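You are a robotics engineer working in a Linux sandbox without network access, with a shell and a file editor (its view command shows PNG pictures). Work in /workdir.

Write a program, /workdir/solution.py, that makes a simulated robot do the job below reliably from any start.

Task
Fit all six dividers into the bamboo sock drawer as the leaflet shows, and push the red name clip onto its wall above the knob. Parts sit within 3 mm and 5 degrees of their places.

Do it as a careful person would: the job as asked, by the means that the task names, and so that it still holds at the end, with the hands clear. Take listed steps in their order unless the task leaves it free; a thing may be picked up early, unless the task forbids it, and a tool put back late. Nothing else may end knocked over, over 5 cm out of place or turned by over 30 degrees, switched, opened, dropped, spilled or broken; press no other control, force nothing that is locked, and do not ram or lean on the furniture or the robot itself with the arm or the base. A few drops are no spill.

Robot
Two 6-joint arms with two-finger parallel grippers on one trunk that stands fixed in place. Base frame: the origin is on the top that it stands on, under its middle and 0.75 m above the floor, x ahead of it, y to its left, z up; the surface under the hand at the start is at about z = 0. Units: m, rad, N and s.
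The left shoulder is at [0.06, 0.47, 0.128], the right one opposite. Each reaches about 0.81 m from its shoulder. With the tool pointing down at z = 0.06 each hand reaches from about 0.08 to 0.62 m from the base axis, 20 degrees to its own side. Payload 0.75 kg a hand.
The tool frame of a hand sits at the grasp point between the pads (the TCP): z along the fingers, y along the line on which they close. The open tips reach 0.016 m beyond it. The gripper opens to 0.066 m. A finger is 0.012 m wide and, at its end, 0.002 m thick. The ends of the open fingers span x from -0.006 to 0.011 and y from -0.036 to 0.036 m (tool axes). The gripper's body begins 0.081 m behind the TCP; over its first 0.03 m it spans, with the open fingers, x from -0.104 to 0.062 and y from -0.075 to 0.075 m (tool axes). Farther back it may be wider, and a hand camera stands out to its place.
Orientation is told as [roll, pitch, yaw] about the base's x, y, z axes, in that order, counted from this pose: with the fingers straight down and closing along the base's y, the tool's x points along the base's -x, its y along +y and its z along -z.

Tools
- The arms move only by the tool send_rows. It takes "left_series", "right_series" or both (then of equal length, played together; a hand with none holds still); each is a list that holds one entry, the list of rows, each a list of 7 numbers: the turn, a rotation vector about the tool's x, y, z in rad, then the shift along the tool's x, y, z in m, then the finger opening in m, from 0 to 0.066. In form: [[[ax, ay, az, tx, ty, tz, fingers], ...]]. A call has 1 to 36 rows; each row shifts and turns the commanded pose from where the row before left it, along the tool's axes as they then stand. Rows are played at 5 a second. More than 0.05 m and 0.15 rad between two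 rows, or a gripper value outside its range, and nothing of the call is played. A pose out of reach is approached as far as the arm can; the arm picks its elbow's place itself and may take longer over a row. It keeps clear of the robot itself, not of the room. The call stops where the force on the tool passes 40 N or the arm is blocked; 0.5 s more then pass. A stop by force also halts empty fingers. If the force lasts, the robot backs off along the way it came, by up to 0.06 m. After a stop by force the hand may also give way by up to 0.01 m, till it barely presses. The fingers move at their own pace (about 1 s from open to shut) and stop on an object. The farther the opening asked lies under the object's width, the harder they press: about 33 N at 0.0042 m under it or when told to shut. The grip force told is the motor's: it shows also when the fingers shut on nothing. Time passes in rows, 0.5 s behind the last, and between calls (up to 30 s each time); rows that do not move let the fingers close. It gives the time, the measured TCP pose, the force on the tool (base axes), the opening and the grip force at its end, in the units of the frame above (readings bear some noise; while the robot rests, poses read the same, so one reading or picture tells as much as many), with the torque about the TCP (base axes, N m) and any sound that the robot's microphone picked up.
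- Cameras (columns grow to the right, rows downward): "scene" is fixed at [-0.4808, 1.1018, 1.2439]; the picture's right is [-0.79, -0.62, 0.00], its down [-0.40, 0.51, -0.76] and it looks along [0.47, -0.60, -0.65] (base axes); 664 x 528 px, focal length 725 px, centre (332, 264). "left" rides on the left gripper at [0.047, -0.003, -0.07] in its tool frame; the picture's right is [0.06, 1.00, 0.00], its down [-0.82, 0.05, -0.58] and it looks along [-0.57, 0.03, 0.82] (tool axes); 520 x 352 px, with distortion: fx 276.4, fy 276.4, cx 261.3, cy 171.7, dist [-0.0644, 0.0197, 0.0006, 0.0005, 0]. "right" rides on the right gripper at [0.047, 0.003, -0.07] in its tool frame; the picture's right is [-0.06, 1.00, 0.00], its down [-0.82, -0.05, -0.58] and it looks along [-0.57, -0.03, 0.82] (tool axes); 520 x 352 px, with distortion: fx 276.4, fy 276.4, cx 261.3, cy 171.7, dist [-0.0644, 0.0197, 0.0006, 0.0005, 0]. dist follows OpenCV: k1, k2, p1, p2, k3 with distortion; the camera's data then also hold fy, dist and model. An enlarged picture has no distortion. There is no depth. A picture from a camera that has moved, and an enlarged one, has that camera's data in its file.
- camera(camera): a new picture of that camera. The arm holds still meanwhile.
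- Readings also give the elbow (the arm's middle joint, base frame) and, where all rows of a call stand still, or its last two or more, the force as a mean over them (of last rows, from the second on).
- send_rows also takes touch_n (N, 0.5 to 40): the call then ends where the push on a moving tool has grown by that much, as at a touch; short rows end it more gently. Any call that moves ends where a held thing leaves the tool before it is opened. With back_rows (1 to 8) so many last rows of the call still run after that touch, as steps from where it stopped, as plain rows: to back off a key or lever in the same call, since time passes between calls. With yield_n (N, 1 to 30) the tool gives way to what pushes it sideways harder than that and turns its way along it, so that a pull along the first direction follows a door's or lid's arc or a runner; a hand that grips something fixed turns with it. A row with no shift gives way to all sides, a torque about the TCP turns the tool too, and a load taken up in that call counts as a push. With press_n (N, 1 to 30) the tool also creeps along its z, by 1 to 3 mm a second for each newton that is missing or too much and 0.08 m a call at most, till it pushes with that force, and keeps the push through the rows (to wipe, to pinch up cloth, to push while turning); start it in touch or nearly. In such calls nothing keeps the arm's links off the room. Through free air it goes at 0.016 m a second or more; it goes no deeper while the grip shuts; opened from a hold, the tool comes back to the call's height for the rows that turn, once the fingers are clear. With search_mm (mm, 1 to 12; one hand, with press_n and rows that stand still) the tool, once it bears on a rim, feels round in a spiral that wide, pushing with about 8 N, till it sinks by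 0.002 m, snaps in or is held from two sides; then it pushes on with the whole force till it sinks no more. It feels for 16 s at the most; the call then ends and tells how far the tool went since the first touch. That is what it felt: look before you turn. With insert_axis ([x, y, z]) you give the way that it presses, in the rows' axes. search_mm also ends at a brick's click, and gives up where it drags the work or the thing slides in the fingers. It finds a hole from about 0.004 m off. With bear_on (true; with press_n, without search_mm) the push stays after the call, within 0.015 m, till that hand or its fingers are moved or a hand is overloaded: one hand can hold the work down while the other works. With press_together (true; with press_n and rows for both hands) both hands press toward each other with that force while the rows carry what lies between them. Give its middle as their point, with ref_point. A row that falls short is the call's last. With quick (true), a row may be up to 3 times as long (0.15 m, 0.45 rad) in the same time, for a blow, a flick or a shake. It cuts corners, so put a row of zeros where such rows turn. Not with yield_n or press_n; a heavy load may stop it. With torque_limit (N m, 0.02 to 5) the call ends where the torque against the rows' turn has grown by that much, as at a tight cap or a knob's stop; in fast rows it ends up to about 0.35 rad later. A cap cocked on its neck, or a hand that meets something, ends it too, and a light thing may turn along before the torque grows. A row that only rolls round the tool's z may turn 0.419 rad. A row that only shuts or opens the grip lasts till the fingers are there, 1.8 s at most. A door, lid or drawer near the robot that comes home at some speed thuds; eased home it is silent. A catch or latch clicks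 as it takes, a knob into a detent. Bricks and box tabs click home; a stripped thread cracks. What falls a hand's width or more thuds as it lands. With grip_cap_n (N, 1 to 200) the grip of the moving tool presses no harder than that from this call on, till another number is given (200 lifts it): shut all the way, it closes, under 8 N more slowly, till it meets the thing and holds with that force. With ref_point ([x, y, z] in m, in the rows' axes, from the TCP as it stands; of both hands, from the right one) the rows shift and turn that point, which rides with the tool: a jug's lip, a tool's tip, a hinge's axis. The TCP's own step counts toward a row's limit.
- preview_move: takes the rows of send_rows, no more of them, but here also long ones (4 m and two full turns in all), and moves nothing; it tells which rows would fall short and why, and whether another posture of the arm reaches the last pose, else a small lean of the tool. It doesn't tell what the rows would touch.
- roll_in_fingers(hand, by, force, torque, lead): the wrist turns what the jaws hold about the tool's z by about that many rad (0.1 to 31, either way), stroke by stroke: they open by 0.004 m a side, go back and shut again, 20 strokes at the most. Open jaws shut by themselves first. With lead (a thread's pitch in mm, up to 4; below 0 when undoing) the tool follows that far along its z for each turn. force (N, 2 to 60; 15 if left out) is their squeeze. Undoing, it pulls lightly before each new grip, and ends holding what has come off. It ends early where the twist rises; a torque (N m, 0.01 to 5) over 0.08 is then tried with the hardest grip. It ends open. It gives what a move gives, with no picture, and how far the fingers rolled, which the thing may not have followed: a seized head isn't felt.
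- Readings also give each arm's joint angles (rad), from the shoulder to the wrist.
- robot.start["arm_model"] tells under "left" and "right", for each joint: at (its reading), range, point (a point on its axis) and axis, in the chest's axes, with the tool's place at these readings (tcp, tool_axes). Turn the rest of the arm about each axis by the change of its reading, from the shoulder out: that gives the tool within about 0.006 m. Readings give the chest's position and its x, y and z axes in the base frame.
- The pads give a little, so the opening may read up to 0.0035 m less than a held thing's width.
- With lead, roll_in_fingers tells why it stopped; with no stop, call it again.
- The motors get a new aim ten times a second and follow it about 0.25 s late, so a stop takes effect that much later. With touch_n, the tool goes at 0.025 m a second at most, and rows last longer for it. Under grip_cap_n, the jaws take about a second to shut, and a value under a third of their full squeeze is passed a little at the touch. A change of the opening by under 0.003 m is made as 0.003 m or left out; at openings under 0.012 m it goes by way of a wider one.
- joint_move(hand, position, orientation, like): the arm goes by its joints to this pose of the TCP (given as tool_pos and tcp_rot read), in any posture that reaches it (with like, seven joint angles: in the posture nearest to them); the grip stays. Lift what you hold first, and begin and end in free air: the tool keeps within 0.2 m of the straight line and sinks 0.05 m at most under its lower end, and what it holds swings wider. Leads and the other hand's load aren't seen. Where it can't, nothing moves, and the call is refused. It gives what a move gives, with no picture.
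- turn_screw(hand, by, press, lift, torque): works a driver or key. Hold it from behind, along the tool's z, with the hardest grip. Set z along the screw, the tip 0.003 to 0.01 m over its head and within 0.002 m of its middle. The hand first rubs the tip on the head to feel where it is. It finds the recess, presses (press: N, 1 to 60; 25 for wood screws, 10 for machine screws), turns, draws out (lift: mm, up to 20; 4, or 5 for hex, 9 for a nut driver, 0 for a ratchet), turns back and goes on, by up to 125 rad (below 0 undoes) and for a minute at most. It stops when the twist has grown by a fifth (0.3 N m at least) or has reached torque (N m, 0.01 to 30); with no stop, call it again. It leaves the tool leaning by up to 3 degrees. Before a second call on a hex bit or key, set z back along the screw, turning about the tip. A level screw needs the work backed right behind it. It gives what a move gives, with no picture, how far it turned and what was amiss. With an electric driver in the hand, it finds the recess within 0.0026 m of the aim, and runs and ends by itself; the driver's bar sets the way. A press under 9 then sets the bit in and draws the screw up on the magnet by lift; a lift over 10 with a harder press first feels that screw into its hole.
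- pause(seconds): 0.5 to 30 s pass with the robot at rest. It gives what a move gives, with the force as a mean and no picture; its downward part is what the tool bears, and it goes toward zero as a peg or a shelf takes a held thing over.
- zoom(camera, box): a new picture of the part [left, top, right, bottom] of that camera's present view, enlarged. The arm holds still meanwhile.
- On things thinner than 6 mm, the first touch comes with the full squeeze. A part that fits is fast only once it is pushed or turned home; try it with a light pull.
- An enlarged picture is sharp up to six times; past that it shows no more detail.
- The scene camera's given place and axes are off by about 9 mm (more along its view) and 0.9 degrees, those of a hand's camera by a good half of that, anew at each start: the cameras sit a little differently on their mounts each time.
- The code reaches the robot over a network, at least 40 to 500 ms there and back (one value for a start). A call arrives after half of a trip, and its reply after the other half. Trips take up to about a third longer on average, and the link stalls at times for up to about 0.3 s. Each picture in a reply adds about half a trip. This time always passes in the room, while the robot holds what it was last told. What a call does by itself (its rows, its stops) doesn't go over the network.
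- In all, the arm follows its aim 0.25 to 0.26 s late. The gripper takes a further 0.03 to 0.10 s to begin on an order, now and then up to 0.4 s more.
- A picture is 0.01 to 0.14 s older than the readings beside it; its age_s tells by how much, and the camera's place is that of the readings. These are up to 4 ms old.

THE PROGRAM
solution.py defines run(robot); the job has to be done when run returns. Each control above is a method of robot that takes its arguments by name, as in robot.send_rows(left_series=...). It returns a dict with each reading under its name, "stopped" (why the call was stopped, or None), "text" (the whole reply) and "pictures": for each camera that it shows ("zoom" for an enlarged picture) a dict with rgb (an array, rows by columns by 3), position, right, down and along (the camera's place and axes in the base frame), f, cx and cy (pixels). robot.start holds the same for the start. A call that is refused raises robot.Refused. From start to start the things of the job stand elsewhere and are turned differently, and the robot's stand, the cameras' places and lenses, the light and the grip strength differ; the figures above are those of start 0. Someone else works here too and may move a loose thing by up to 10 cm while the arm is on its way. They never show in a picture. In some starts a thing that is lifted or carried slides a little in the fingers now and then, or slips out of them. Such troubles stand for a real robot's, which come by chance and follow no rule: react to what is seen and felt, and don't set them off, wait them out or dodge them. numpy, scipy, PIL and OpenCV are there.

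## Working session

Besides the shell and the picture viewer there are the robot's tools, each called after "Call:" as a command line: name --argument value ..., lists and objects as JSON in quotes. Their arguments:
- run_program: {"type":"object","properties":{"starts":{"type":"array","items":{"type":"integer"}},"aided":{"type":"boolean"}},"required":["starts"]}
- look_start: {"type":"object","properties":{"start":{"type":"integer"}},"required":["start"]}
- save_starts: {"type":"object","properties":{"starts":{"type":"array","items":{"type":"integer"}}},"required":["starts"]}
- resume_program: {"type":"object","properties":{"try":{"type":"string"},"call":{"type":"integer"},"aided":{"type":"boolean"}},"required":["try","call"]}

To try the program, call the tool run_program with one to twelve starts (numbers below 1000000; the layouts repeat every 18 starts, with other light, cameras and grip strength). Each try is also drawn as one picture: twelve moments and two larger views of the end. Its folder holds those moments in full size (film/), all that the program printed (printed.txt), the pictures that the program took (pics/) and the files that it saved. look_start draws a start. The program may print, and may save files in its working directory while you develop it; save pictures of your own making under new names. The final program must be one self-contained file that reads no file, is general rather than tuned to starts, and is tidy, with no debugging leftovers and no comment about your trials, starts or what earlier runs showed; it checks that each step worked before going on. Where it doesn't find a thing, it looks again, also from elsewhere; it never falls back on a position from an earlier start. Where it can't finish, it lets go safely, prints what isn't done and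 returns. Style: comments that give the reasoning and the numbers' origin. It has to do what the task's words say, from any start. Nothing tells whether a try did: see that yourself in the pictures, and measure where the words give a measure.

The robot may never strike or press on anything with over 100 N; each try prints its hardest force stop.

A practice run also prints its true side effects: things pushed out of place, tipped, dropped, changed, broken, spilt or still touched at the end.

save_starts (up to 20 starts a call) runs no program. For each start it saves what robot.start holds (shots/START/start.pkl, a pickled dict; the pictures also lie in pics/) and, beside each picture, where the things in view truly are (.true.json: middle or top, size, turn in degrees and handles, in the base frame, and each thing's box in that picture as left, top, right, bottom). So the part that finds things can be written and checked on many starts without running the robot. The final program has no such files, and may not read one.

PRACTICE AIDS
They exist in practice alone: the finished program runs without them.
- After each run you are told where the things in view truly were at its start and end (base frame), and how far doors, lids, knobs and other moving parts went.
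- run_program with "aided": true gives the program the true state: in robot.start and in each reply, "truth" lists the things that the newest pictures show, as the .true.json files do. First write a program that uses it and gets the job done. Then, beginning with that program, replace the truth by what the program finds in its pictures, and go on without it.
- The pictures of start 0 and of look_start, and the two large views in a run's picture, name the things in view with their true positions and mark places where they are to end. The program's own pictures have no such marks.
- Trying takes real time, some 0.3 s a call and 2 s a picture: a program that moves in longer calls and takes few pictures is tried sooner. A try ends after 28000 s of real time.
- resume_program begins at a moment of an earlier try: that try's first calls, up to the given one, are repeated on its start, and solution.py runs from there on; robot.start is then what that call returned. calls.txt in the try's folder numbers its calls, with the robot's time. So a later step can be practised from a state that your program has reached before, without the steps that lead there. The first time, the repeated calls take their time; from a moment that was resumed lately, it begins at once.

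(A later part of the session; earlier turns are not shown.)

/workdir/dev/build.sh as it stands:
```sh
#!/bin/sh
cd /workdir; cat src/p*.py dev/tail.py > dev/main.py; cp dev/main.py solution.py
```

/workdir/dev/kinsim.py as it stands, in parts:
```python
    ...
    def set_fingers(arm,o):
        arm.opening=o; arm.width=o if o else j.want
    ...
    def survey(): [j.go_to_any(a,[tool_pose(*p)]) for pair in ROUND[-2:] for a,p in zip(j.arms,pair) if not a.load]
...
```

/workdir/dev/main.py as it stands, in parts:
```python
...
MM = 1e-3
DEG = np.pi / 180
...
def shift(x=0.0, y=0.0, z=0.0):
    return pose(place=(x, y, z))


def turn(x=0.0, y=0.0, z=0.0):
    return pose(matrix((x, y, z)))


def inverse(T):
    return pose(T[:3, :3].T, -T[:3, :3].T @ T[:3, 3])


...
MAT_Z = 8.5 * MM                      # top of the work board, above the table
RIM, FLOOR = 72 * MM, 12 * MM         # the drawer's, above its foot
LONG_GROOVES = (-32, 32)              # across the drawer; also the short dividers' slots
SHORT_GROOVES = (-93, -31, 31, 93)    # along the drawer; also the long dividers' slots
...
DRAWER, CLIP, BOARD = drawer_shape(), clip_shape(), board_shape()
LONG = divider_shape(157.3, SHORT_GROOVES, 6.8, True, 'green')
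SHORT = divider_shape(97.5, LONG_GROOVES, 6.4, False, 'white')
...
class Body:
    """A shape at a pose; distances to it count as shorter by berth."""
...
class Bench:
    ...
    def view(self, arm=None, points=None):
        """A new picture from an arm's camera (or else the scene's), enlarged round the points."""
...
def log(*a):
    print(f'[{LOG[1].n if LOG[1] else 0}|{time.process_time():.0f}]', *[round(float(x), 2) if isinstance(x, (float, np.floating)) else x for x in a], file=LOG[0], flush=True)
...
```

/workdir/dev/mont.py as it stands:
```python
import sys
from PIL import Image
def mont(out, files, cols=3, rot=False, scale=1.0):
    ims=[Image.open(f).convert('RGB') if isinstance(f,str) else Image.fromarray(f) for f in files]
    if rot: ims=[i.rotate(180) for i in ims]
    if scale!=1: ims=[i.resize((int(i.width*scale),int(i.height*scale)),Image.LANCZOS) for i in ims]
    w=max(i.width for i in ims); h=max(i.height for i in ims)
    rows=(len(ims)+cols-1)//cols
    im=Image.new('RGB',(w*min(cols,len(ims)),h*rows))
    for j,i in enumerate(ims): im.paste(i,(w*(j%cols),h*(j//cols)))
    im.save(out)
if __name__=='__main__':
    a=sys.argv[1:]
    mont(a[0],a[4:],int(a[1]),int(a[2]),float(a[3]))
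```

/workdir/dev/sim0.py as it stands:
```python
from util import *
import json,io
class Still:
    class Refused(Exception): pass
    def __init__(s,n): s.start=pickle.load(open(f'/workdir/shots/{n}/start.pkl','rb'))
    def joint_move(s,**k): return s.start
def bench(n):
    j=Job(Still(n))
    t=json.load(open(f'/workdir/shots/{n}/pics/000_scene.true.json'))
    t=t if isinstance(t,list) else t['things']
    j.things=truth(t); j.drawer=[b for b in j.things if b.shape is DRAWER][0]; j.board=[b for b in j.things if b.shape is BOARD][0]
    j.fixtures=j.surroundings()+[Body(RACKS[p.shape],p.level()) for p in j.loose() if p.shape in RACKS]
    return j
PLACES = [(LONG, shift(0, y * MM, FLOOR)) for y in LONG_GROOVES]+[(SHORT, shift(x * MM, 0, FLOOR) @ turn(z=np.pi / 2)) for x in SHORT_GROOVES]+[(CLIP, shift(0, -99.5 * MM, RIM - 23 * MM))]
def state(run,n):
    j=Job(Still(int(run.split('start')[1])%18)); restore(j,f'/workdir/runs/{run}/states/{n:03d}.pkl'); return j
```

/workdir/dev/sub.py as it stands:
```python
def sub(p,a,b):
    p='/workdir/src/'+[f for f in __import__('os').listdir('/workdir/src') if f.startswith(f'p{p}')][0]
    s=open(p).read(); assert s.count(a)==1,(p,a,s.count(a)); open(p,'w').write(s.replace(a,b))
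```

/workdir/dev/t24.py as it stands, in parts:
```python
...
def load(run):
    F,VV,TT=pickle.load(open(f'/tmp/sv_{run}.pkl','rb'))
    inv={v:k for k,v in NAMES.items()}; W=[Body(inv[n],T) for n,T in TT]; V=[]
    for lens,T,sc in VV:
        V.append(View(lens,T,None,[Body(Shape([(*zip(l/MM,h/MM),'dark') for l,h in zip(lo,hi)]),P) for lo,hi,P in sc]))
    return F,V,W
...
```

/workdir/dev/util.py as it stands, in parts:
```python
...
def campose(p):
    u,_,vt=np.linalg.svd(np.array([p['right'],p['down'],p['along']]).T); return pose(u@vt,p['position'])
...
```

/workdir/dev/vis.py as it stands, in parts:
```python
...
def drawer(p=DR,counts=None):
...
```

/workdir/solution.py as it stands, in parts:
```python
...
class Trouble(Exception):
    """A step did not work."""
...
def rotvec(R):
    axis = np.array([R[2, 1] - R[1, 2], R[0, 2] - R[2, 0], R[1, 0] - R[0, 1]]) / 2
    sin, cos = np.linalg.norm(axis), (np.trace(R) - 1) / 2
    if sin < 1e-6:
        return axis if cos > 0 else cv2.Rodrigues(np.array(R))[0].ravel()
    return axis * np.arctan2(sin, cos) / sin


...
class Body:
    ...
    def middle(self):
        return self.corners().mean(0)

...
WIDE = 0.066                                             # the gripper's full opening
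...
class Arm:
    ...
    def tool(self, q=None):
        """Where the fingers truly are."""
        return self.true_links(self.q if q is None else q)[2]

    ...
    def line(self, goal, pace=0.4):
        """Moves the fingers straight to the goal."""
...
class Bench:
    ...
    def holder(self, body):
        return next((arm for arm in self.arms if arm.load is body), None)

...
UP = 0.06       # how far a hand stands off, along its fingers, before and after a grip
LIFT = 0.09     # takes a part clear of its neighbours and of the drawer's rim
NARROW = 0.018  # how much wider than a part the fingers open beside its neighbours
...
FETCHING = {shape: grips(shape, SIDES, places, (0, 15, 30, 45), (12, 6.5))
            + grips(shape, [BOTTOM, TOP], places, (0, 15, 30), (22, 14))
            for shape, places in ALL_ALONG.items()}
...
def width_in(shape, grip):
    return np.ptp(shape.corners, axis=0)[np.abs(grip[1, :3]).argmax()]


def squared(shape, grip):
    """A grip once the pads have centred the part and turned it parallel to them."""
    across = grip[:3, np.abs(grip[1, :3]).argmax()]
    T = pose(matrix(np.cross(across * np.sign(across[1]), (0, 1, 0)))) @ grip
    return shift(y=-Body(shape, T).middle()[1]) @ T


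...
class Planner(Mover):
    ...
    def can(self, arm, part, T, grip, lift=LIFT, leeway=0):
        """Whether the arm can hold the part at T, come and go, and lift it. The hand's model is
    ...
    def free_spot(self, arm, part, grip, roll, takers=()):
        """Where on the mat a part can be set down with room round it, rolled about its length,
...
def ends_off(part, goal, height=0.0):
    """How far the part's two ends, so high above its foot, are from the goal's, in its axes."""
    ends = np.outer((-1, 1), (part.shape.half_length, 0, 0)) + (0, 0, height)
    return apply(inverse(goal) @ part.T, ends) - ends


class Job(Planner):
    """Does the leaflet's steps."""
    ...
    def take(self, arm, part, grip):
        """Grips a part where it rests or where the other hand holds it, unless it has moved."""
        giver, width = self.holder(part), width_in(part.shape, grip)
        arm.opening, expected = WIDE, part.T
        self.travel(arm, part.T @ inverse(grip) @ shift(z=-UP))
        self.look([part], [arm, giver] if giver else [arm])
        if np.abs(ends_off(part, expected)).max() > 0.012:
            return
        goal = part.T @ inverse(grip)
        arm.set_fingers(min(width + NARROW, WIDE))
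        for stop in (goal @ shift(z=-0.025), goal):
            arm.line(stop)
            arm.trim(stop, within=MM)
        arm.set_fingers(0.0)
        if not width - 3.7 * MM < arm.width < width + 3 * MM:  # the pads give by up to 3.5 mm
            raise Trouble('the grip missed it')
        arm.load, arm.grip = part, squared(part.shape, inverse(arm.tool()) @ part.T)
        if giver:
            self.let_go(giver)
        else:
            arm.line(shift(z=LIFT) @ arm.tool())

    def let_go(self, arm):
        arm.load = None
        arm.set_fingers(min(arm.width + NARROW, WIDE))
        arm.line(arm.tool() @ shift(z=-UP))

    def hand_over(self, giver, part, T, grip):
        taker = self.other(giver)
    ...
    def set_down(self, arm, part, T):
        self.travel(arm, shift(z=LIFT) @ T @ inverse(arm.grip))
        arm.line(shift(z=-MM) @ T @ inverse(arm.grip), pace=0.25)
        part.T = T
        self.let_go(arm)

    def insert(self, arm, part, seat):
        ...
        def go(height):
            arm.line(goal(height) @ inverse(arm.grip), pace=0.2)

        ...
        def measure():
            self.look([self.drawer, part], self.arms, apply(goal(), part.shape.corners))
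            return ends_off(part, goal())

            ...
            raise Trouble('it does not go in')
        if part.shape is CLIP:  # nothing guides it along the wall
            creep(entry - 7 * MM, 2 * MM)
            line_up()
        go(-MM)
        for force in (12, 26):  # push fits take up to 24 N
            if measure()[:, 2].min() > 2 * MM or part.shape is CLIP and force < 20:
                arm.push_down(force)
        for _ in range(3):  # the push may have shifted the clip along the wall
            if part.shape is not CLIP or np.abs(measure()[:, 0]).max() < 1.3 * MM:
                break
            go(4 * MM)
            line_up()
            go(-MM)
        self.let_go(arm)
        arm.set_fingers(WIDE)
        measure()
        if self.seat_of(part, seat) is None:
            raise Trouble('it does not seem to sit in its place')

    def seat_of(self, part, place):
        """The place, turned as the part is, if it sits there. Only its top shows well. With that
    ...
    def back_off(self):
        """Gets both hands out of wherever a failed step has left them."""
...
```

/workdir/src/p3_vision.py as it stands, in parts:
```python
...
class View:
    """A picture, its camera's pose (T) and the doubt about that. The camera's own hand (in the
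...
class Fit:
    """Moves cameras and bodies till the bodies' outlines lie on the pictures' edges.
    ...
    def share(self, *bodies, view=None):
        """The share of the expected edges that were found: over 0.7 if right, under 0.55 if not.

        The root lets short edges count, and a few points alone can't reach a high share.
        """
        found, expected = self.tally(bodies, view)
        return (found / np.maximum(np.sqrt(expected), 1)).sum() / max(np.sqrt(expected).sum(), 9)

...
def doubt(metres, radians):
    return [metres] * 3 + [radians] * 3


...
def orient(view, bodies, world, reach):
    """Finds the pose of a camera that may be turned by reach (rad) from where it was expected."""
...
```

View /workdir/runs/021_start68/film.png

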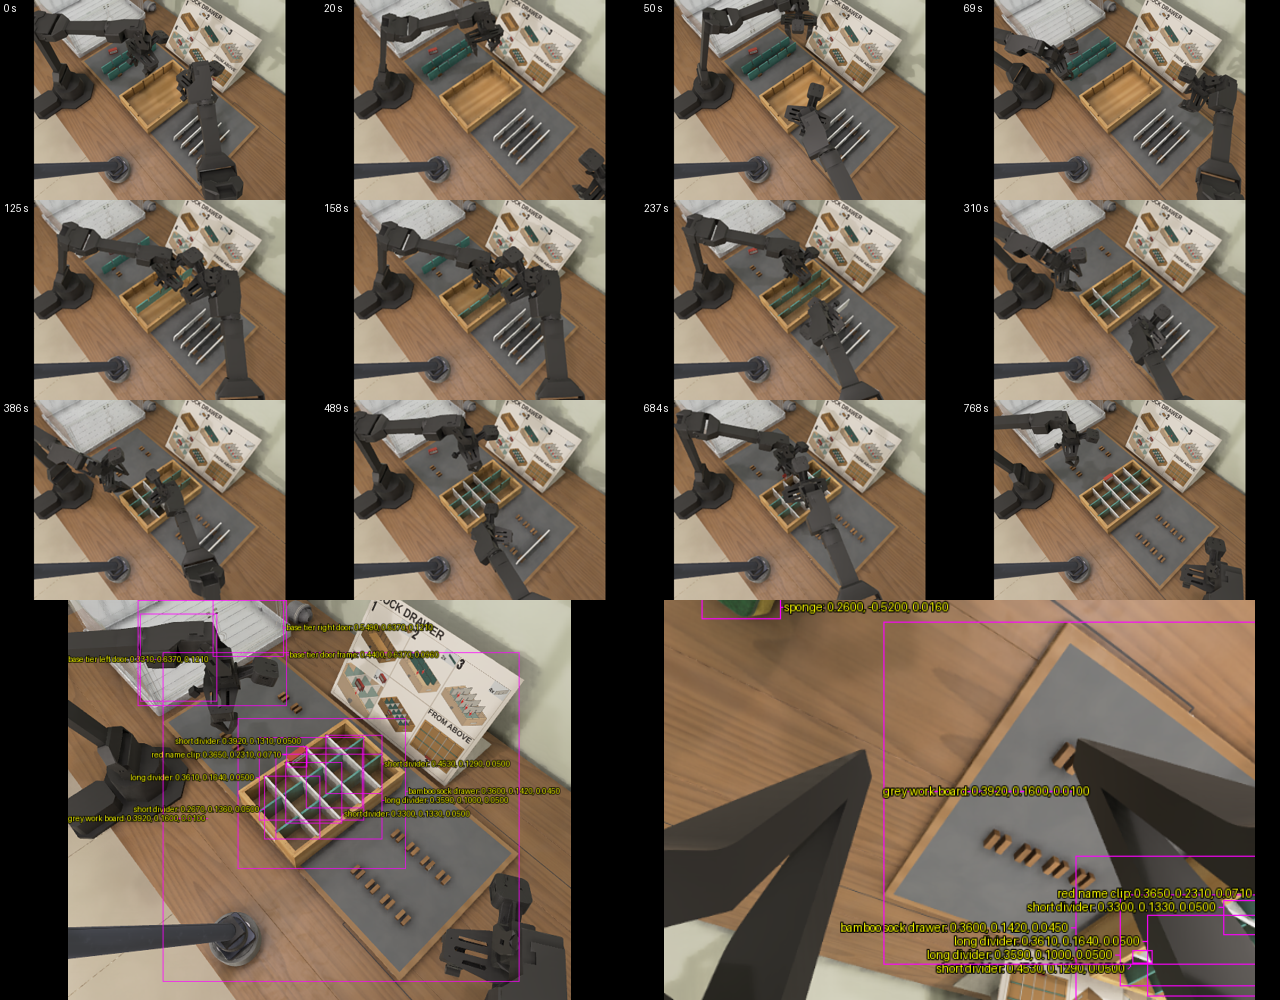

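```bash
cd /workdir && cp solution.py final_v17.py && ls shots | head -3 && f=$(ls shots/*/pics/*scene.true.json | head -1) && head -c 700 $f; echo; cat dev/rec.py; cat dev/util.py | head -60; tail -32 runs/021_start69/calls.txt | cut -c1-120
```

```text
0
1
10
{"time_s": 0.0, "things": [{"name": "bamboo sock drawer", "centre": [0.397, 0.11, 0.045], "size": [0.33, 0.23, 0.072], "yaw": -90.0, "tilt": 0, "foot_top_z": [0.009, 0.081], "box": [218, 249, 372, 367]}, {"name": "long divider", "centre": [0.392, 0.39, 0.038], "size": [0.315, 0.005, 0.058], "yaw": 0.0, "tilt": 0, "foot_top_z": [0.009, 0.067], "box": [170, 330, 275, 415]}, {"name": "long divider", "centre": [0.392, 0.335, 0.038], "size": [0.315, 0.005, 0.058], "yaw": 0.0, "tilt": 0, "foot_top_z": [0.009, 0.067], "box": [188, 317, 292, 399]}, {"name": "short divider", "centre": [0.352, -0.115, 0.038], "size": [0.195, 0.005, 0.058], "yaw": 0.0, "tilt": 0, "foot_top_z": [0.009, 0.067], "box": [3
"""Development only: records every call and reply."""
import os, cv2, pickle, numpy as np
class Rec:
    def __init__(s, robot):
        s._r=robot; s.start=robot.start; s.Refused=robot.Refused; s.n=0; os.makedirs('mine',exist_ok=True)
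        s._f=open('log.pkl','wb'); s._dump('start',{},robot.start)
    def _dump(s,name,kw,r):
        d=dict(r)
        if 'pictures' in d:
            d['pictures']={c:{k:v for k,v in p.items() if k!='rgb'} for c,p in r['pictures'].items()}
            for c,p in r['pictures'].items():
                cv2.imwrite(f'mine/{s.n:03d}_{c}.png',p['rgb'][...,::-1])
        pickle.dump((s.n,name,kw,d),s._f); s._f.flush()
    def __getattr__(s,name):
        f=getattr(s._r,name)
        def g(**kw):
            s.n+=1
            try: r=f(**kw)
            except s.Refused as e:
                s._dump(name,kw,{'refused':str(e)}); raise
            s._dump(name,kw,r)
            for c,p in r.get('pictures',{}).items():
                p['n']=s.n
            return r
        return g
def load(d):
    out=[]
    with open(d+'/log.pkl','rb') as f:
        while True:
            try: out.append(pickle.load(f))
            except EOFError: break
    return out

def pics(d):
    out={}
    for n,name,kw,r in load(d):
        for c,p in r.get('pictures',{}).items():
            p=dict(p); p['rgb']=cv2.imread(f'{d}/mine/{n:03d}_{c}.png')[...,::-1].copy(); p['cam']=kw.get('camera',c); p['n']=n
            out[n if n else c]=p
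    return out
import sys,time,pickle; sys.path.insert(0,'/workdir/dev')
from main import *
import main, rec
from mont import mont
np.set_printoptions(precision=2,suppress=True,linewidth=200)
def campose(p):
    u,_,vt=np.linalg.svd(np.array([p['right'],p['down'],p['along']]).T); return pose(u@vt,p['position'])
def draw(view,bodies,world,k=1):
    im=cv2.resize(view.rgb,None,fx=k,fy=k,interpolation=cv2.INTER_CUBIC) if k!=1 else view.rgb.copy()
    if not bodies: return im
    o=view.outline(bodies,world)
    if len(o.points):
        gap,w,_=view.match(o,2)
        for p,g,a in zip(o.pixels,gap,w): cv2.circle(im,tuple(np.round((p+.5)*k-.5).astype(int)),1 if k>1 else 0,(0,0,255) if a>0 and abs(g)<1 else (255,0,255),-1)
    return im
TRUE_NAMES={'bamboo sock drawer':DRAWER,'long divider':LONG,'short divider':SHORT,'red name clip':CLIP,'grey work board':BOARD}
def truth(things):
    W=[]
    for t in things:
        s=TRUE_NAMES.get(t['name'])
        if s and 'yaw' in t:
            z=MAT_Z if s in(BOARD,DRAWER) or t['foot_top_z'][0]<.0101 else t['foot_top_z'][0]-.0003
            T=shift(*t['centre'][:2],z)@turn(z=t['yaw']*DEG)
            W.append(Body(s,T@shift(y=.01) if s is DRAWER else T))
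    return W
def err(b,W):
    c=min((w for w in W if w.shape is b.shape),key=lambda w:np.linalg.norm(w.T[:3,3]-b.T[:3,3]),default=None)
    if c is None: return None
    d=(heading(b.T)-heading(c.T)+np.pi/2)%np.pi-np.pi/2
    return np.r_[(b.T[:3,3]-c.T[:3,3])/MM,d/DEG].round(1)
class Done(BaseException): pass
class Replay:
    """Plays back a try's replies, whatever is asked."""
    class Refused(Exception): pass
    def __init__(s,d,upto=10**9):
        s.d=d if '/' in d else '/workdir/runs/'+d; s.L=rec.load(s.d); s.n=0; s.start=s.reply(0); s.upto=upto; main.LOG[1]=s
    def reply(s,n):
        r=dict(s.L[n][3])
        r['pictures']={c:dict(p,n=n,rgb=cv2.imread(f'{s.d}/mine/{n:03d}_{c}.png')[...,::-1].copy()) for c,p in r.get('pictures',{}).items()}
        return r
    def __getattr__(s,name):
        def g(**kw):
            pic=name in('zoom','camera')
            while True:
                if s.n+1>min(s.upto,len(s.L)-1): raise Done()
                nxt=s.L[s.n+1]; ispic=nxt[1] in('zoom','camera')
                if pic and not ispic:
                    s.n+=1; s.last=s.reply(s.n)
                    for a in main.JOB[0].arms:
                        a.read(s.last)
                        if a.load: a.load.T=a.tool()@a.grip
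                    continue
                if not pic and ispic: return s.last
                if name=='send_rows' and nxt[1]==name:
                    k=[k for k in kw if k.endswith('series')][0]; k2=[k for k in nxt[2] if k.endswith('series')][0]
                    a,b=len(kw[k][0]),len(nxt[2][k2][0])
                    if a==1 and b>1: return s.last
                    if a>1 and b==1:
                        s.n+=1; continue
                break
470 804.4 s zoom
471 804.5 s zoom
472 813.4 s send_rows
473 813.4 s zoom
474 813.5 s zoom
475 813.6 s zoom
476 817.0 s send_rows
477 818.2 s send_rows
478 818.3 s zoom
479 818.4 s zoom
480 818.5 s zoom
481 819.9 s zoom
482 820.0 s zoom
483 820.1 s zoom
484 822.9 s send_rows
485 823.7 s send_rows
486 824.5 s send_rows
487 824.5 s zoom
488 824.8 s zoom
489 824.9 s zoom
490 834.0 s send_rows
491 834.0 s zoom
492 834.1 s zoom
493 834.2 s zoom
494 836.8 s send_rows
495 839.8 s send_rows
496 841.2 s send_rows
497 841.2 s zoom
498 841.3 s zoom
499 841.4 s zoom
500 847.2 s send_rows
501 851.7 s send_rows
```

```bash
cd /workdir && for d in runs/016_*; do echo $d; awk '/== name clip/{f=1} f' $d/log.txt | grep ' ends' | tail -5 | sed 's/.*ends//; s/grip.*//' | tr '\n' ' '; echo; done
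```

```text
runs/016_start36
 [ 0.1 -0.1  4.8  0.1 -0.2  3.9]   [1.3 0.3 1.  1.3 0.2 1.1]   [ 0.9  0.5  0.4  0.9  0.6 -0.5]   [ 0.9  0.5  1.   0.9  0.6 -0.1]   [1.6 0.3 0.6 1.6 0.3 0.5]  
runs/016_start37
 [ 0.4 -0.2  2.8  0.4 -0.1  3. ]   [-0.4  0.3  0.5 -0.4  0.3  0.5]   [-0.7  0.4  0.1 -0.7  0.6  0.2]   [-0.7  0.5  0.2 -0.7  0.6  0.3]   [-0.8  0.2  0.2 -0.8  0.2  0.3]  
runs/016_start38
 [ 2.  -0.1  0.4  2.   0.5  0.8]   [ 2.  -0.   0.6  2.   0.5  1. ]   [-0.8  0.   4.2 -0.8 -0.1  3.9]   [0.4 0.2 0.4 0.4 0.4 0.4]   [0.3 0.3 0.2 0.3 0.4 0.1]  
runs/016_start39
 [ 0.4 -0.1  0.8  0.4 -0.2  0.9]   [-0.2 -0.2  0.6 -0.2  0.   0.6]   [ 0.8 -0.3  0.4  0.8 -0.1  0.5]   [ 0.9 -0.3  0.9  0.9 -0.1  1.1]   [ 1.   0.1  0.2  1.  -0.1  0.5]  
runs/016_start40
 [0.3 0.  4.4 0.3 0.  4.8]   [-0.  -0.   0.4 -0.  -0.   0.3]   [-0.6  0.6  0.4 -0.6  0.7  0.4]   [-0.5  0.6  0.6 -0.5  0.6  0.6]   [-0.5  0.6  0.2 -0.5  0.6  0.2]  
runs/016_start41
 [0.3 0.4 3.6 0.3 0.2 4.1]   [ 0.2 -0.1  0.4  0.2  0.2  1.1]   [1.6 0.1 0.7 1.6 0.4 1.5]   [ 0.7 -0.1  1.9  0.7  0.2  2.3]   [-0.2 -0.1  0.2 -0.2  0.1  0.2]  
runs/016_start42
 [-0.3  1.8  2.5 -0.3 -0.3  2.4]   [-0.2  2.2  0.1 -0.3  0.2 -0.3]   [ 0.2  2.1 -0.4  0.1 -0.1 -0.1]   [ 0.3  1.9 -0.1  0.3 -0.   0.1]   [ 1.2 -0.3 -0.2  1.2  0.2 -0.2]  
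runs/016_start46
 [1.8 0.5 0.  1.8 0.6 0.4]   [ 2.3  0.5 -0.   2.3  0.5  0.6]   [-0.7 -0.3  4.  -0.7 -0.   3.6]   [0.4 0.2 0.2 0.4 0.1 0.3]   [0.8 0.5 0.3 0.8 0.1 0.4]  
runs/016_start48
 [-1.8 -1.2 -0.6 -1.8 -1.1 -0.4]   [ 2.6 -0.9  2.1  2.6 -0.6  2.3]   [-0.9 -0.7  0.9 -0.9 -0.5  0.8]   [-0.7 -0.8 -0.  -0.7 -0.7 -0.1]   [-0.7 -0.4 -0.2 -0.7 -0.6  0.1]  
runs/016_start49
 [ 1.1  0.3 -0.8  1.1  0.9 -0.8]   [ 1.5 -0.  -0.4  1.5  0.6 -0.3]   [-0.4  0.9  1.4 -0.4  0.9  1.4]   [1.2 0.1 0.3 1.2 0.2 0.3]   [ 0.4 -0.1  0.1  0.4 -0.1  0.1]  
runs/016_start52
 [ 0.1 -0.2  4.7  0.1 -0.   4.8]   [-0.4  0.2  0.5 -0.4  0.   0.5]   [-0.5  0.2 -0.  -0.5  0.1  0. ]   [-0.4  0.2 -0.1 -0.4  0.2  0.1]   [-0.7  0.2  0.1 -0.7  0.2  0.2]  
runs/016_start53
 [ 0.2 -0.2  1.9  0.2 -0.1  1.8]   [1.4 0.5 0.4 1.4 0.6 0.7]   [-1.2  0.8  1.2 -1.2  0.4  1.3]   [-1.1  0.8  1.3 -1.1  0.4  1.4]   [-1.4  0.7  0.2 -1.4  0.3  0.4]  
```

```bash
cd /workdir/dev && ./build.sh && cp ../final_v17.py ../solution.py && cat ../runs/021_start69/pics/$(ls ../runs/021_start69/pics | tail -2 | head -1); echo; cat > t41.py <<'E'
from util import *
import glob,json
ims=[]
for s in (68,69,71):
    fs=sorted(glob.glob(f'/workdir/runs/021_start{s}/pics/*.png'))[-3:]
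    ims.append(np.hstack([cv2.resize(cv2.imread(f),(520,380)) for f in fs]))
cv2.imwrite('/tmp/v.png',np.vstack(ims))
E
python3 t41.py
```

```text
{"position": [0.155, -0.0375, 0.2695], "right": [-0.5677, 0.8093, 0.1509], "down": [0.2789, 0.0166, 0.9602], "along": [0.7746, 0.5872, -0.2351], "f": 707.5, "cx": 260.5, "cy": 453.5, "age_s": 0.033}
```

View /tmp/v.png

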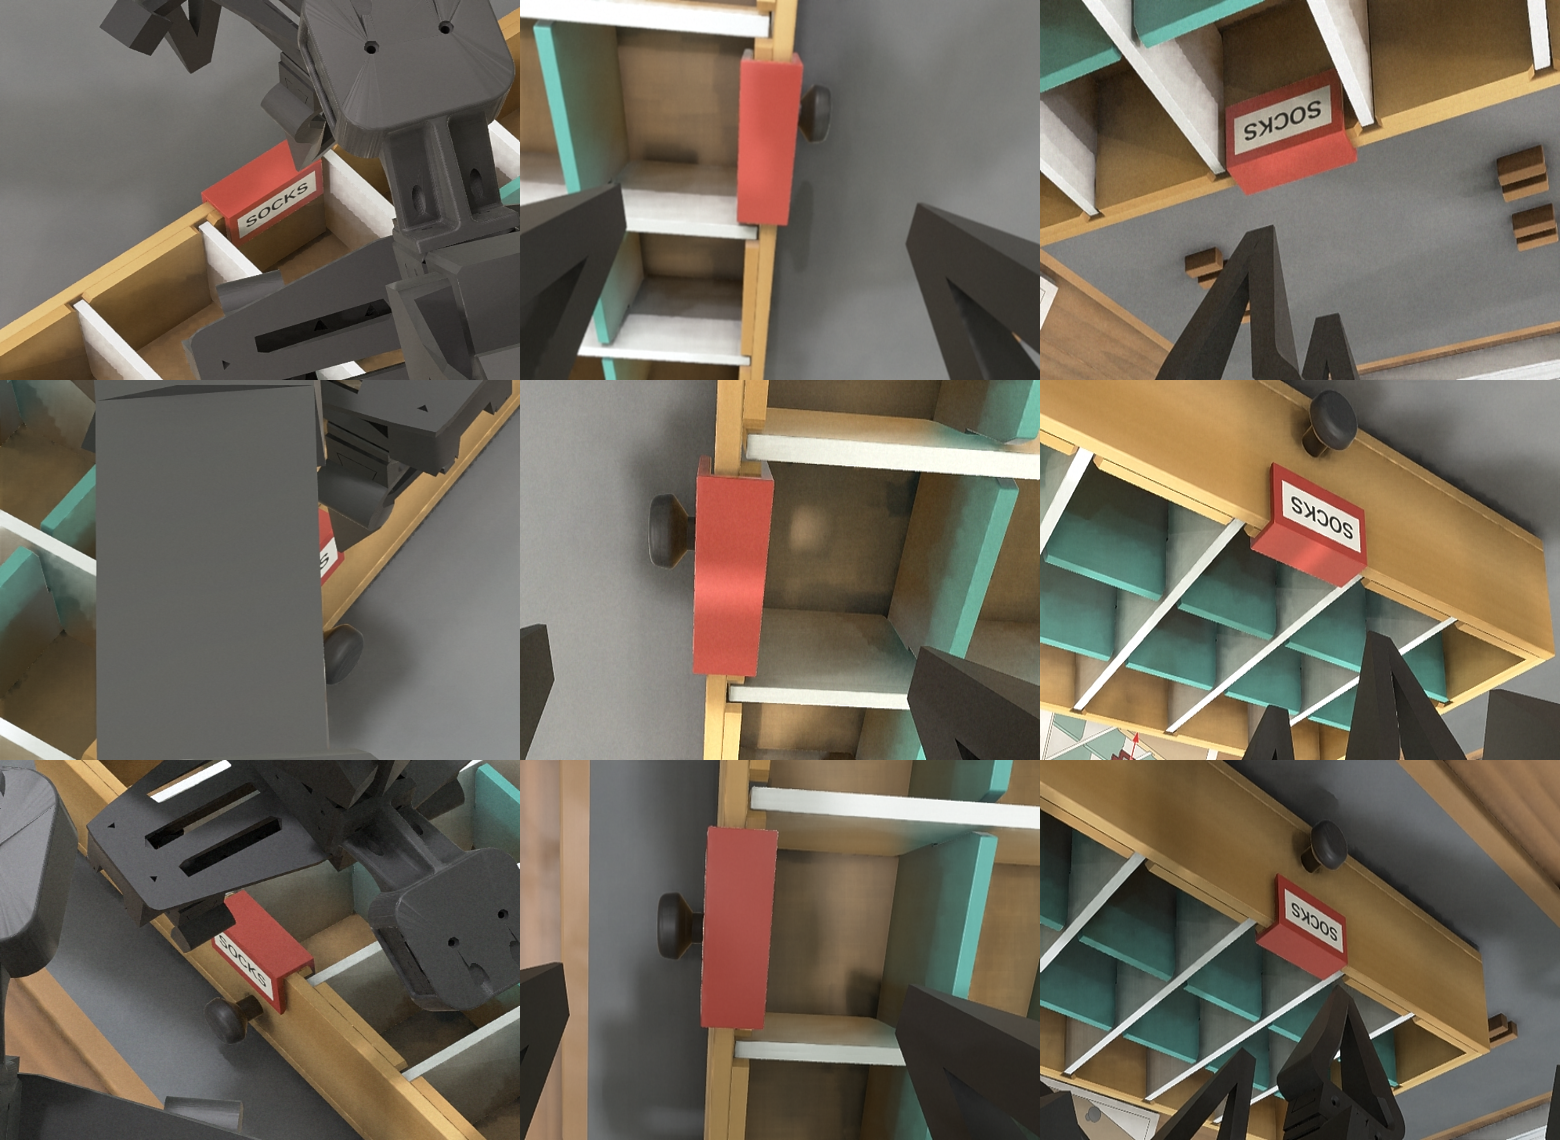

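```bash
cd /workdir/dev && cat > t41.py <<'E'
"""The clip's offset in the last pictures of a try, view by view."""
from util import *
import glob,json
D={60:(0.397,0.16,-90),61:(0.395,0.058,-5),62:(0.355,0.131,-22),63:(0.371,0.16,45),64:(0.364,0.104,-173),65:(0.38,0.164,123),66:(0.339,0.147,-156),67:(0.344,0.109,-160),68:(0.36,0.142,178),69:(0.438,0.147,-86),70:(0.389,0.127,-152),71:(0.35,0.084,-88)}
for s,(x,y,a) in D.items():
    d=Body(DRAWER,shift(x,y,MAT_Z)@turn(z=a*DEG)@shift(y=.01))
    seats=[(LONG,shift(0,g*MM,FLOOR)) for g in LONG_GROOVES]+[(SHORT,shift(g*MM,0,FLOOR)@turn(z=np.pi/2)) for g in SHORT_GROOVES]+[(CLIP,shift(0,-.0995,RIM-.023))]
    out=[]
    for f in sorted(glob.glob(f'/workdir/runs/021_start{s}/pics/*.png'))[-2:]:
        W=[d]+[Body(sh,d.T@T) for sh,T in seats]
        p=json.load(open(f[:-3]+'json')); p['rgb']=cv2.imread(f)[...,::-1].copy()
        k=3; q=dict(p,rgb=cv2.resize(p['rgb'],None,fx=1/k,fy=1/k,interpolation=cv2.INTER_AREA),f=p['f']/k,cx=p['cx']/k,cy=p['cy']/k,fy=p.get('fy',p['f'])/k)
        v=View(q,campose(p),doubt(.03,.1)); orient(v,W,W,.2)
        v=View(p,v.T,doubt(.03,.1))
        B=[(b,d,T,[1.5*MM,.5*MM,MM,.02,.02,.005] if sh is not CLIP else [5*MM,.5*MM,.3*MM,.02,.02,.02]) for b,(sh,T) in zip(W[1:],seats)]
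        fit=Fit([v],W,W,B,(12,8,6,4,3,2,2)); out.append(f'{(inverse(d.T)@W[-1].T)[0,3]/MM:5.1f} ({fit.share():.2f})')
    print(s,*out,flush=True)
E
time python3 t41.py
```

```text
60  -0.1 (0.69)   0.8 (0.81)
61   0.2 (0.71)   0.5 (0.78)
62  -0.8 (0.62)   0.0 (0.80)
63  -1.9 (0.59)  -0.7 (0.84)
64  -2.6 (0.58)  -2.1 (0.72)
65  -0.8 (0.79)  -1.3 (0.83)
66   1.0 (0.70)   0.2 (0.81)
67   0.1 (0.59)  -0.3 (0.66)
68  -1.0 (0.57)  -1.3 (0.82)
69  -1.1 (0.66)  -1.6 (0.84)
70   0.5 (0.68)   0.1 (0.70)
71   0.6 (0.73)   0.7 (0.81)
real	0m37.617s
user	0m37.054s
sys	0m0.374s
```

```bash
cd /workdir/dev && python3 - <<'E'
from sub import sub
sub(8,"""        giver, width = self.holder(part), width_in(part.shape, grip)
        arm.opening, expected = WIDE, part.T
""","""        giver, expected, arm.opening = self.holder(part), part.T, WIDE
""")
sub(8,"""        arm.set_fingers(min(width + NARROW, WIDE))
        for stop""","""        arm.set_fingers(min(width_in(part.shape, grip) + NARROW, WIDE))
        for stop""")
sub(8,"""        arm.set_fingers(0.0)
        log('width', arm.width / MM)
        if not width - 3.7 * MM < arm.width < width + 3 * MM:  # the pads give by up to 3.5 mm
            raise Trouble('the grip missed it')
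        arm.load, arm.grip = part, squared(part.shape, inverse(arm.tool()) @ part.T)
        if giver:
            self.let_go(giver)
        else:
            arm.line(shift(z=LIFT) @ arm.tool())

    def let_go(self, arm):
        arm.load = None
        arm.set_fingers(min(arm.width + NARROW, WIDE))
        arm.line(arm.tool() @ shift(z=-UP))
""","""        self.shut(arm, part)
        if giver:
            self.let_go(giver)
        else:
            arm.line(shift(z=LIFT) @ arm.tool())

    def shut(self, arm, part):
        arm.set_fingers(0.0)
        grip = squared(part.shape, inverse(arm.tool()) @ part.T)
        log('width', arm.width / MM)
        if not -3.7 * MM < arm.width - width_in(part.shape, grip) < 3 * MM:  # the pads give 3.5 mm
            raise Trouble('the grip missed it')
        arm.load, arm.grip = part, grip

    def release(self, arm):
        arm.load = None
        arm.set_fingers(arm.opening or min(arm.width + NARROW, WIDE))

    def let_go(self, arm):
        self.release(arm)
        arm.line(arm.tool() @ shift(z=-UP))
""")
sub(8,"""        for _ in range(3):  # the push may have shifted the clip along the wall
            if part.shape is not CLIP or np.abs(measure()[:, 0]).max() < 1.3 * MM:
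                break
            go(4 * MM)
""","""        # The push, or letting go, may shift the clip along the wall. It is set right without
        # taking it off again, to a third of the task's 3 mm if that can be had.
        for limit in (1, 1, 1.3, 1.6) if part.shape is CLIP else ():
            self.release(arm)
            if np.abs(measure()[:, 0]).max() < limit * MM:
                break
            self.shut(arm, part)
            go(4 * MM)
""")
E
cat > mode_clip.py <<'E'
_places = Job.places
Job.places = lambda self: list(_places(self))[-1:]
_fill = Job.fill
def fill(self, shape, place):
    """Lays the clip on its side (or back), forgets it, and lets the program find and fit it."""
    clip = next(b for b in self.things if b.shape is CLIP); arm = self.arms[0]
    k = int(abs(self.drawer.T[0, 3]) * 1e5) % 2 * 2 - 1
    for _, grip in FETCHING[CLIP]:
        if -0.8 < grip[2, 2] < -0.6 and abs(grip[1, 0]) > .9 and self.can(arm, clip, clip.T, grip):
            T = next((T for T in (self.free_spot(arm, clip, grip, r * np.pi / 2) for r in (k, -k)) if T is not None), None)
            if T is not None:
                try:
                    self.take(arm, clip, grip); self.set_down(arm, clip, T)
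                    log('LAID', clip.middle() / MM, rotvec(T[:3, :3]) / DEG); print('laid at', clip.middle() / MM)
                except Trouble as t: print('test', t); self.back_off()
                if not arm.load: self.things.remove(clip)
                break
    ok = _fill(self, shape, place)
    if ok:  # is a fitted clip found again, and known to sit there?
        clip = list(self.seats)[0]; del self.seats[clip]
        self.survey(); log('KEPT', clip in self.things, self.seat_of(clip, place) is not None)
        self.things = [b for b in self.things if b.shape is not CLIP]
        self.survey(); log('REFOUND', [ends_off(b, self.drawer.T @ place).ravel() / MM for b in self.things if b.shape is CLIP])
    return ok
Job.fill = fill
E
./build.sh; python3 kinsim.py 7 | cut -c1-200; cat mode_clip.py >> ../solution.py
```

```text
start 7: l0/0; l0/0; r3/15; r3/20; r5/30; r65/30; l5/30;   19s worst 17 ['<module>', 'go_to_any', 'sweep', 'left'] [True, True]
```

Call:
run_program --starts '[61,67,69,71]' --aided true

```text
start 61: the program ran to its end; ended at 438 s after 234 calls; force stops 0; side effects: none; picture: runs/022_start61/film.png
truly, at the start (base frame, m): bamboo sock drawer middle [0.395, 0.058, 0.045], turned -5.0 degrees; long divider middle [0.392, 0.39, 0.038], turned 0.0 degrees; long divider middle [0.392, 0.335, 0.038], turned 0.0 degrees; short divider middle [0.352, -0.115, 0.038], turned 0.0 degrees; short divider middle [0.352, -0.16, 0.038], turned 0.0 degrees; short divider middle [0.352, -0.205, 0.038], turned 0.0 degrees; short divider middle [0.352, -0.25, 0.038], turned 0.0 degrees; red name clip middle [0.451, 0.463, 0.022], turned 138.0 degrees; grey work board middle [0.392, 0.11, 0.01], turned -90.0 degrees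; sock drawer leaflet middle [0.704, 0.11, 0.133], turned -90.0 degrees
truly, at the end (base frame, m): bamboo sock drawer middle [0.395, 0.058, 0.045], turned -5.0 degrees; long divider middle [0.392, 0.39, 0.038], turned 0.0 degrees; long divider middle [0.392, 0.335, 0.038], turned 0.0 degrees; short divider middle [0.352, -0.115, 0.038], turned 0.0 degrees; short divider middle [0.352, -0.16, 0.038], turned 0.0 degrees; short divider middle [0.352, -0.205, 0.038], turned 0.0 degrees; short divider middle [0.352, -0.25, 0.038], turned 0.0 degrees; red name clip middle [0.386, -0.031, 0.071], turned -5.0 degrees; base tier left door middle [0.331, 0.587, 0.121], turned to 0.0 degrees (shut 0.0, open 150.0); base tier door frame middle [0.44, 0.587, 0.096], turned to 90.0 degrees (shut 0.0, open 90.0); grey work board middle [0.392, 0.11, 0.01], turned -90.0 degrees; base tier right door middle [0.549, 0.587, 0.121], turned to 0.0 degrees (shut 0.0, open 150.0)
truly, parts that move: base tier door frame turns from 0 (shut) to 90 (open) degrees: 90 at the start, 90 to 90 on the way, 90 at the end; base tier left door turns from 0 (shut) to 150 (open) degrees: 0 at the start, 0 to 0 on the way, 0 at the end; base tier right door turns from 0 (shut) to 150 (open) degrees: 0 at the start, 0 to 0 on the way, 0 at the end; base tier left side panel turns from 0 (shut) to 90 (open) degrees: 90 at the start, 90 to 90 on the way, 90 at the end; base tier right side panel turns from 0 (shut) to 90 (open) degrees: 90 at the start, 90 to 90 on the way, 90 at the end; base tier front snap bead slides from 0 (shut) to 4 (open) mm: 0 at the start, 0 to 0 on the way, 0 at the end
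Not done: 2 x long divider not fitted.
Not done: 4 x short divider not fitted.
Not done: 1 x name clip not fitted.

start 67: the program ran to its end; ended at 408 s after 197 calls; force stops 0; side effects: none; picture: runs/022_start67/film.png
truly, at the start (base frame, m): bamboo sock drawer middle [0.344, 0.109, 0.045], turned -160.0 degrees; long divider middle [0.392, 0.39, 0.038], turned 0.0 degrees; long divider middle [0.392, 0.335, 0.038], turned 0.0 degrees; short divider middle [0.352, -0.115, 0.038], turned 0.0 degrees; short divider middle [0.352, -0.16, 0.038], turned 0.0 degrees; short divider middle [0.352, -0.205, 0.038], turned 0.0 degrees; short divider middle [0.352, -0.25, 0.038], turned 0.0 degrees; red name clip middle [0.45, 0.432, 0.022], turned 61.0 degrees; grey work board middle [0.392, 0.11, 0.01], turned -90.0 degrees; base tier left door middle [0.315, 0.587, 0.121], turned to 0.0 degrees (shut 0.0, open 150.0); base tier front snap bead middle [0.424, 0.59, 0.217], slid to 0.0 (shut 0.0, open 0.004); sock drawer leaflet middle [0.713, 0.074, 0.133], turned -89.0 degrees; base tier door frame middle [0.424, 0.588, 0.096], turned to 90.0 degrees (shut 0.0, open 90.0)
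truly, at the end (base frame, m): bamboo sock drawer middle [0.343, 0.109, 0.045], turned -160.0 degrees; long divider middle [0.392, 0.39, 0.038], turned 0.0 degrees; long divider middle [0.392, 0.335, 0.038], turned 0.0 degrees; short divider middle [0.352, -0.115, 0.038], turned 0.0 degrees; short divider middle [0.352, -0.16, 0.038], turned 0.0 degrees; short divider middle [0.352, -0.205, 0.038], turned 0.0 degrees; short divider middle [0.352, -0.25, 0.038], turned 0.0 degrees; red name clip middle [0.312, 0.193, 0.071], turned 20.0 degrees; base tier left door middle [0.315, 0.587, 0.121], turned to 0.0 degrees (shut 0.0, open 150.0); sponge middle [0.26, -0.57, 0.016]; base tier front snap bead middle [0.424, 0.59, 0.217], slid to 0.0 (shut 0.0, open 0.004); grey work board middle [0.392, 0.11, 0.01], turned -90.0 degrees; base tier door frame middle [0.424, 0.588, 0.096], turned to 90.0 degrees (shut 0.0, open 90.0); base tier right door middle [0.533, 0.587, 0.121], turned to 0.0 degrees (shut 0.0, open 150.0)
truly, parts that move: base tier left door turns from 0 (shut) to 150 (open) degrees: 0 at the start, 0 to 0 on the way, 0 at the end; base tier front snap bead slides from 0 (shut) to 4 (open) mm: 0 at the start, 0 to 0 on the way, 0 at the end; base tier door frame turns from 0 (shut) to 90 (open) degrees: 90 at the start, 90 to 90 on the way, 90 at the end; base tier right door turns from 0 (shut) to 150 (open) degrees: 0 at the start, 0 to 0 on the way, 0 at the end; base tier left side panel turns from 0 (shut) to 90 (open) degrees: 90 at the start, 90 to 90 on the way, 90 at the end
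Not done: 2 x long divider not fitted.
Not done: 4 x short divider not fitted.
Not done: 1 x name clip not fitted.

start 69: the program ran to its end; ended at 402 s after 206 calls; force stops 0; side effects: none; picture: runs/022_start69/film.png
truly, at the start (base frame, m): bamboo sock drawer middle [0.438, 0.147, 0.045], turned -86.0 degrees; long divider middle [0.392, 0.39, 0.038], turned 0.0 degrees; long divider middle [0.392, 0.335, 0.038], turned 0.0 degrees; short divider middle [0.352, -0.115, 0.038], turned 0.0 degrees; short divider middle [0.352, -0.16, 0.038], turned 0.0 degrees; short divider middle [0.352, -0.205, 0.038], turned 0.0 degrees; short divider middle [0.352, -0.25, 0.038], turned 0.0 degrees; red name clip middle [0.386, 0.419, 0.022], turned -170.0 degrees; grey work board middle [0.392, 0.11, 0.01], turned -90.0 degrees; sock drawer leaflet middle [0.71, 0.073, 0.133], turned -91.0 degrees
truly, at the end (base frame, m): bamboo sock drawer middle [0.438, 0.147, 0.045], turned -86.0 degrees; long divider middle [0.392, 0.39, 0.038], turned 0.0 degrees; long divider middle [0.392, 0.335, 0.038], turned 0.0 degrees; short divider middle [0.352, -0.115, 0.038], turned 0.0 degrees; short divider middle [0.352, -0.16, 0.038], turned 0.0 degrees; short divider middle [0.352, -0.205, 0.038], turned 0.0 degrees; short divider middle [0.352, -0.25, 0.038], turned 0.0 degrees; red name clip middle [0.349, 0.141, 0.071], turned 94.0 degrees; base tier left door middle [0.331, 0.587, 0.121], turned to 0.0 degrees (shut 0.0, open 150.0); sponge middle [0.26, -0.57, 0.016]; grey work board middle [0.392, 0.11, 0.01], turned -90.0 degrees; base tier door frame middle [0.44, 0.587, 0.096], turned to 90.0 degrees (shut 0.0, open 90.0); base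 tier right door middle [0.549, 0.587, 0.121], turned to 0.0 degrees (shut 0.0, open 150.0)
truly, parts that move: base tier door frame turns from 0 (shut) to 90 (open) degrees: 90 at the start, 90 to 90 on the way, 90 at the end; base tier right door turns from 0 (shut) to 150 (open) degrees: 0 at the start, 0 to 0 on the way, 0 at the end; base tier left door turns from 0 (shut) to 150 (open) degrees: 0 at the start, 0 to 0 on the way, 0 at the end; base tier left side panel turns from 0 (shut) to 90 (open) degrees: 90 at the start, 90 to 90 on the way, 90 at the end
Not done: 2 x long divider not fitted.
Not done: 4 x short divider not fitted.
Not done: 1 x name clip not fitted.

start 71: the program ran to its end; ended at 371 s after 185 calls; force stops 0; side effects: none; picture: runs/022_start71/film.png
truly, at the start (base frame, m): bamboo sock drawer middle [0.35, 0.084, 0.045], turned -88.0 degrees; long divider middle [0.392, 0.34, 0.038], turned 0.0 degrees; long divider middle [0.392, 0.285, 0.038], turned 0.0 degrees; short divider middle [0.352, -0.165, 0.038], turned 0.0 degrees; short divider middle [0.352, -0.21, 0.038], turned 0.0 degrees; short divider middle [0.352, -0.255, 0.038], turned 0.0 degrees; short divider middle [0.352, -0.3, 0.038], turned 0.0 degrees; red name clip middle [0.387, 0.45, 0.022], turned 150.0 degrees; grey work board middle [0.392, 0.06, 0.01], turned -90.0 degrees; spray bottle middle [0.53, -0.815, 0.135], turned -10.0 degrees; sock drawer leaflet middle [0.71, 0.029, 0.133], turned -89.0 degrees; base tier left door middle [0.33, 0.536, 0.121], turned to 0.0 degrees (shut 0.0, open 150.0)
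truly, at the end (base frame, m): bamboo sock drawer middle [0.35, 0.084, 0.045], turned -88.0 degrees; long divider middle [0.392, 0.34, 0.038], turned 0.0 degrees; long divider middle [0.392, 0.285, 0.038], turned 0.0 degrees; short divider middle [0.352, -0.165, 0.038], turned 0.0 degrees; short divider middle [0.352, -0.21, 0.038], turned 0.0 degrees; short divider middle [0.352, -0.255, 0.038], turned 0.0 degrees; short divider middle [0.352, -0.3, 0.038], turned 0.0 degrees; red name clip middle [0.26, 0.081, 0.071], turned -88.0 degrees; base tier left door middle [0.33, 0.536, 0.121], turned to 0.0 degrees (shut 0.0, open 150.0); base tier door frame middle [0.439, 0.541, 0.096], turned to 90.0 degrees (shut 0.0, open 90.0); grey work board middle [0.392, 0.06, 0.01], turned -90.0 degrees; base tier right door middle [0.548, 0.546, 0.121], turned to 0.0 degrees (shut 0.0, open 150.0); base tier left side panel middle [0.196, 0.732, 0.122], turned to 90.0 degrees (shut 0.0, open 90.0)
truly, parts that move: base tier left door turns from 0 (shut) to 150 (open) degrees: 0 at the start, 0 to 0 on the way, 0 at the end; base tier door frame turns from 0 (shut) to 90 (open) degrees: 90 at the start, 90 to 90 on the way, 90 at the end; base tier right door turns from 0 (shut) to 150 (open) degrees: 0 at the start, 0 to 0 on the way, 0 at the end; base tier left side panel turns from 0 (shut) to 90 (open) degrees: 90 at the start, 90 to 90 on the way, 90 at the end; base tier front snap bead slides from 0 (shut) to 4 (open) mm: 0 at the start, 0 to 0 on the way, 0 at the end
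Not done: 2 x long divider not fitted.
Not done: 4 x short divider not fitted.
Not done: 1 x name clip not fitted.
```

```bash
cd /workdir && cp final_v17.py solution.py; for d in runs/022_*; do echo $d; grep -E 'LAID|KEPT|REFOUND|TROUBLE|==|add name|width|moved' $d/log.txt | cut -c1-130;  grep ' ends' $d/log.txt| tail -7 | sed 's/.*ends//; s/grip.*//' | tr '\n' ' '; echo; done
```

```text
runs/022_start61
[38|7] add name clip 0.91 [464.7 449.9  21.5] [  0.    0.1 136.2]
[38|28] == name clip left takes [x-3 z27 dir [ 34   0 -93] cl y c-] fit 
[46|28] width 16.8
[47|28] == name clip left has [x-3 z28 dir [ 34   0 -94] cl y c-] fit 
[108|43] width 16.8
[123|44] width 16.8
[138|46] width 16.8
[194|57] KEPT True True
[232|90] add name clip 0.0 None None
[232|90] REFOUND []
 [0.7 0.2 1.9 0.7 0.3 2.2]   [-1.   0.3  0.5 -1.   0.2  0.5]   [-0.6 -0.4  6.8 -0.6 -0.5  7.1]   [-2.   0.4  0.7 -2.   0.5  0.4]   [-0.2 -0.1  3.8 -0.2  0.1  4.1]   [-1.3  0.5  0.5 -1.3  0.4  0.4]   [-1.5  0.4  0.3 -1.5  0.4  0.4]  
runs/022_start67
[38|8] add name clip 0.82 [450.8 439.2  21.5] [ 0.1  0.1 60.9]
[38|27] == name clip left takes [x0 z28 dir [   0    0 -100] cl y c-] fit 
[47|28] width 16.8
[48|28] == name clip left has [x1 z26 dir [  0   0 -99] cl y c-] fit 
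[157|47] KEPT True True
[195|84] add name clip 0.0 None None
[195|84] REFOUND []
 [ 0.8  0.4 27.8  0.8  0.2 27.8]   [-0.2  0.8 17.  -0.2  0.9 16.3]   [-0.2  0.5  4.3 -0.2  0.5  4.5]   [ 0.  -0.3  0.3  0.  -0.2  0.3]   [-1.3  0.5  0.5 -1.3  0.8 -0.1]   [-0.7 -0.4  0.4 -0.7 -0.4  0.3]   [-0.7 -0.3  0.3 -0.7 -0.4  0.2]  
runs/022_start69
[38|7] add name clip 0.78 [389.3 422.9  21.5] [-0.1 -0.  10.3]
[38|29] == name clip left takes [x0 z29 dir [  0 -25 -96] cl x c+] set down 
[48|29] width 47.0
[49|29] == name clip left has [x-0 z29 dir [  0 -25 -96] cl x c+] set down 
[54|30] == name clip left takes [x0 z28 dir [   0    0 -100] cl y c-] fit 
[62|31] width 16.8
[63|31] == name clip left has [x0 z29 dir [  0   0 -99] cl y c-] fit 
[113|51] width 16.8
[166|62] KEPT True True
[204|98] add name clip 0.0 None None
[204|98] REFOUND []
 [0.  0.5 5.7 0.  0.6 4.4]   [-0.2 -0.1  1.1 -0.2 -0.2  1.2]   [-2.3 -0.3  1.3 -2.3 -0.2  0.9]   [-1.8 -0.4  0.1 -1.8 -0.4  0.2]   [-0.  -0.1  6.7 -0.1  0.2  5.5]   [0.8 0.4 0.2 0.8 0.3 0.2]   [0.5 0.3 0.1 0.5 0.2 0.2]  
runs/022_start71
[38|7] add name clip 0.9 [373.6 449.2  21.5] [  0.    0.2 148.9]
[38|28] == name clip left takes [x-5 z28 dir [ 49   0 -86] cl y c+] fit 
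[47|28] width 16.8
[48|28] == name clip left has [x-6 z28 dir [ 49   0 -86] cl y c+] fit 
[90|34] width 16.8
[145|42] KEPT True True
[183|74] add name clip 0.0 None None
[183|75] REFOUND []
 [0.  0.1 2.7 0.  0.  2.5]   [ 0.5 -0.3  0.9  0.5 -0.4  1. ]   [-3.5  0.7  1.3 -3.5 -0.2  1.1]   [-3.2  0.2  0.3 -3.2 -0.3  0.4]   [ 0.  -0.4  4.8  0.   0.5  4.9]   [-0.4 -0.2  0.3 -0.4 -0.   0.3]   [-0.5 -0.1  0.3 -0.5 -0.1  0.3]  
```

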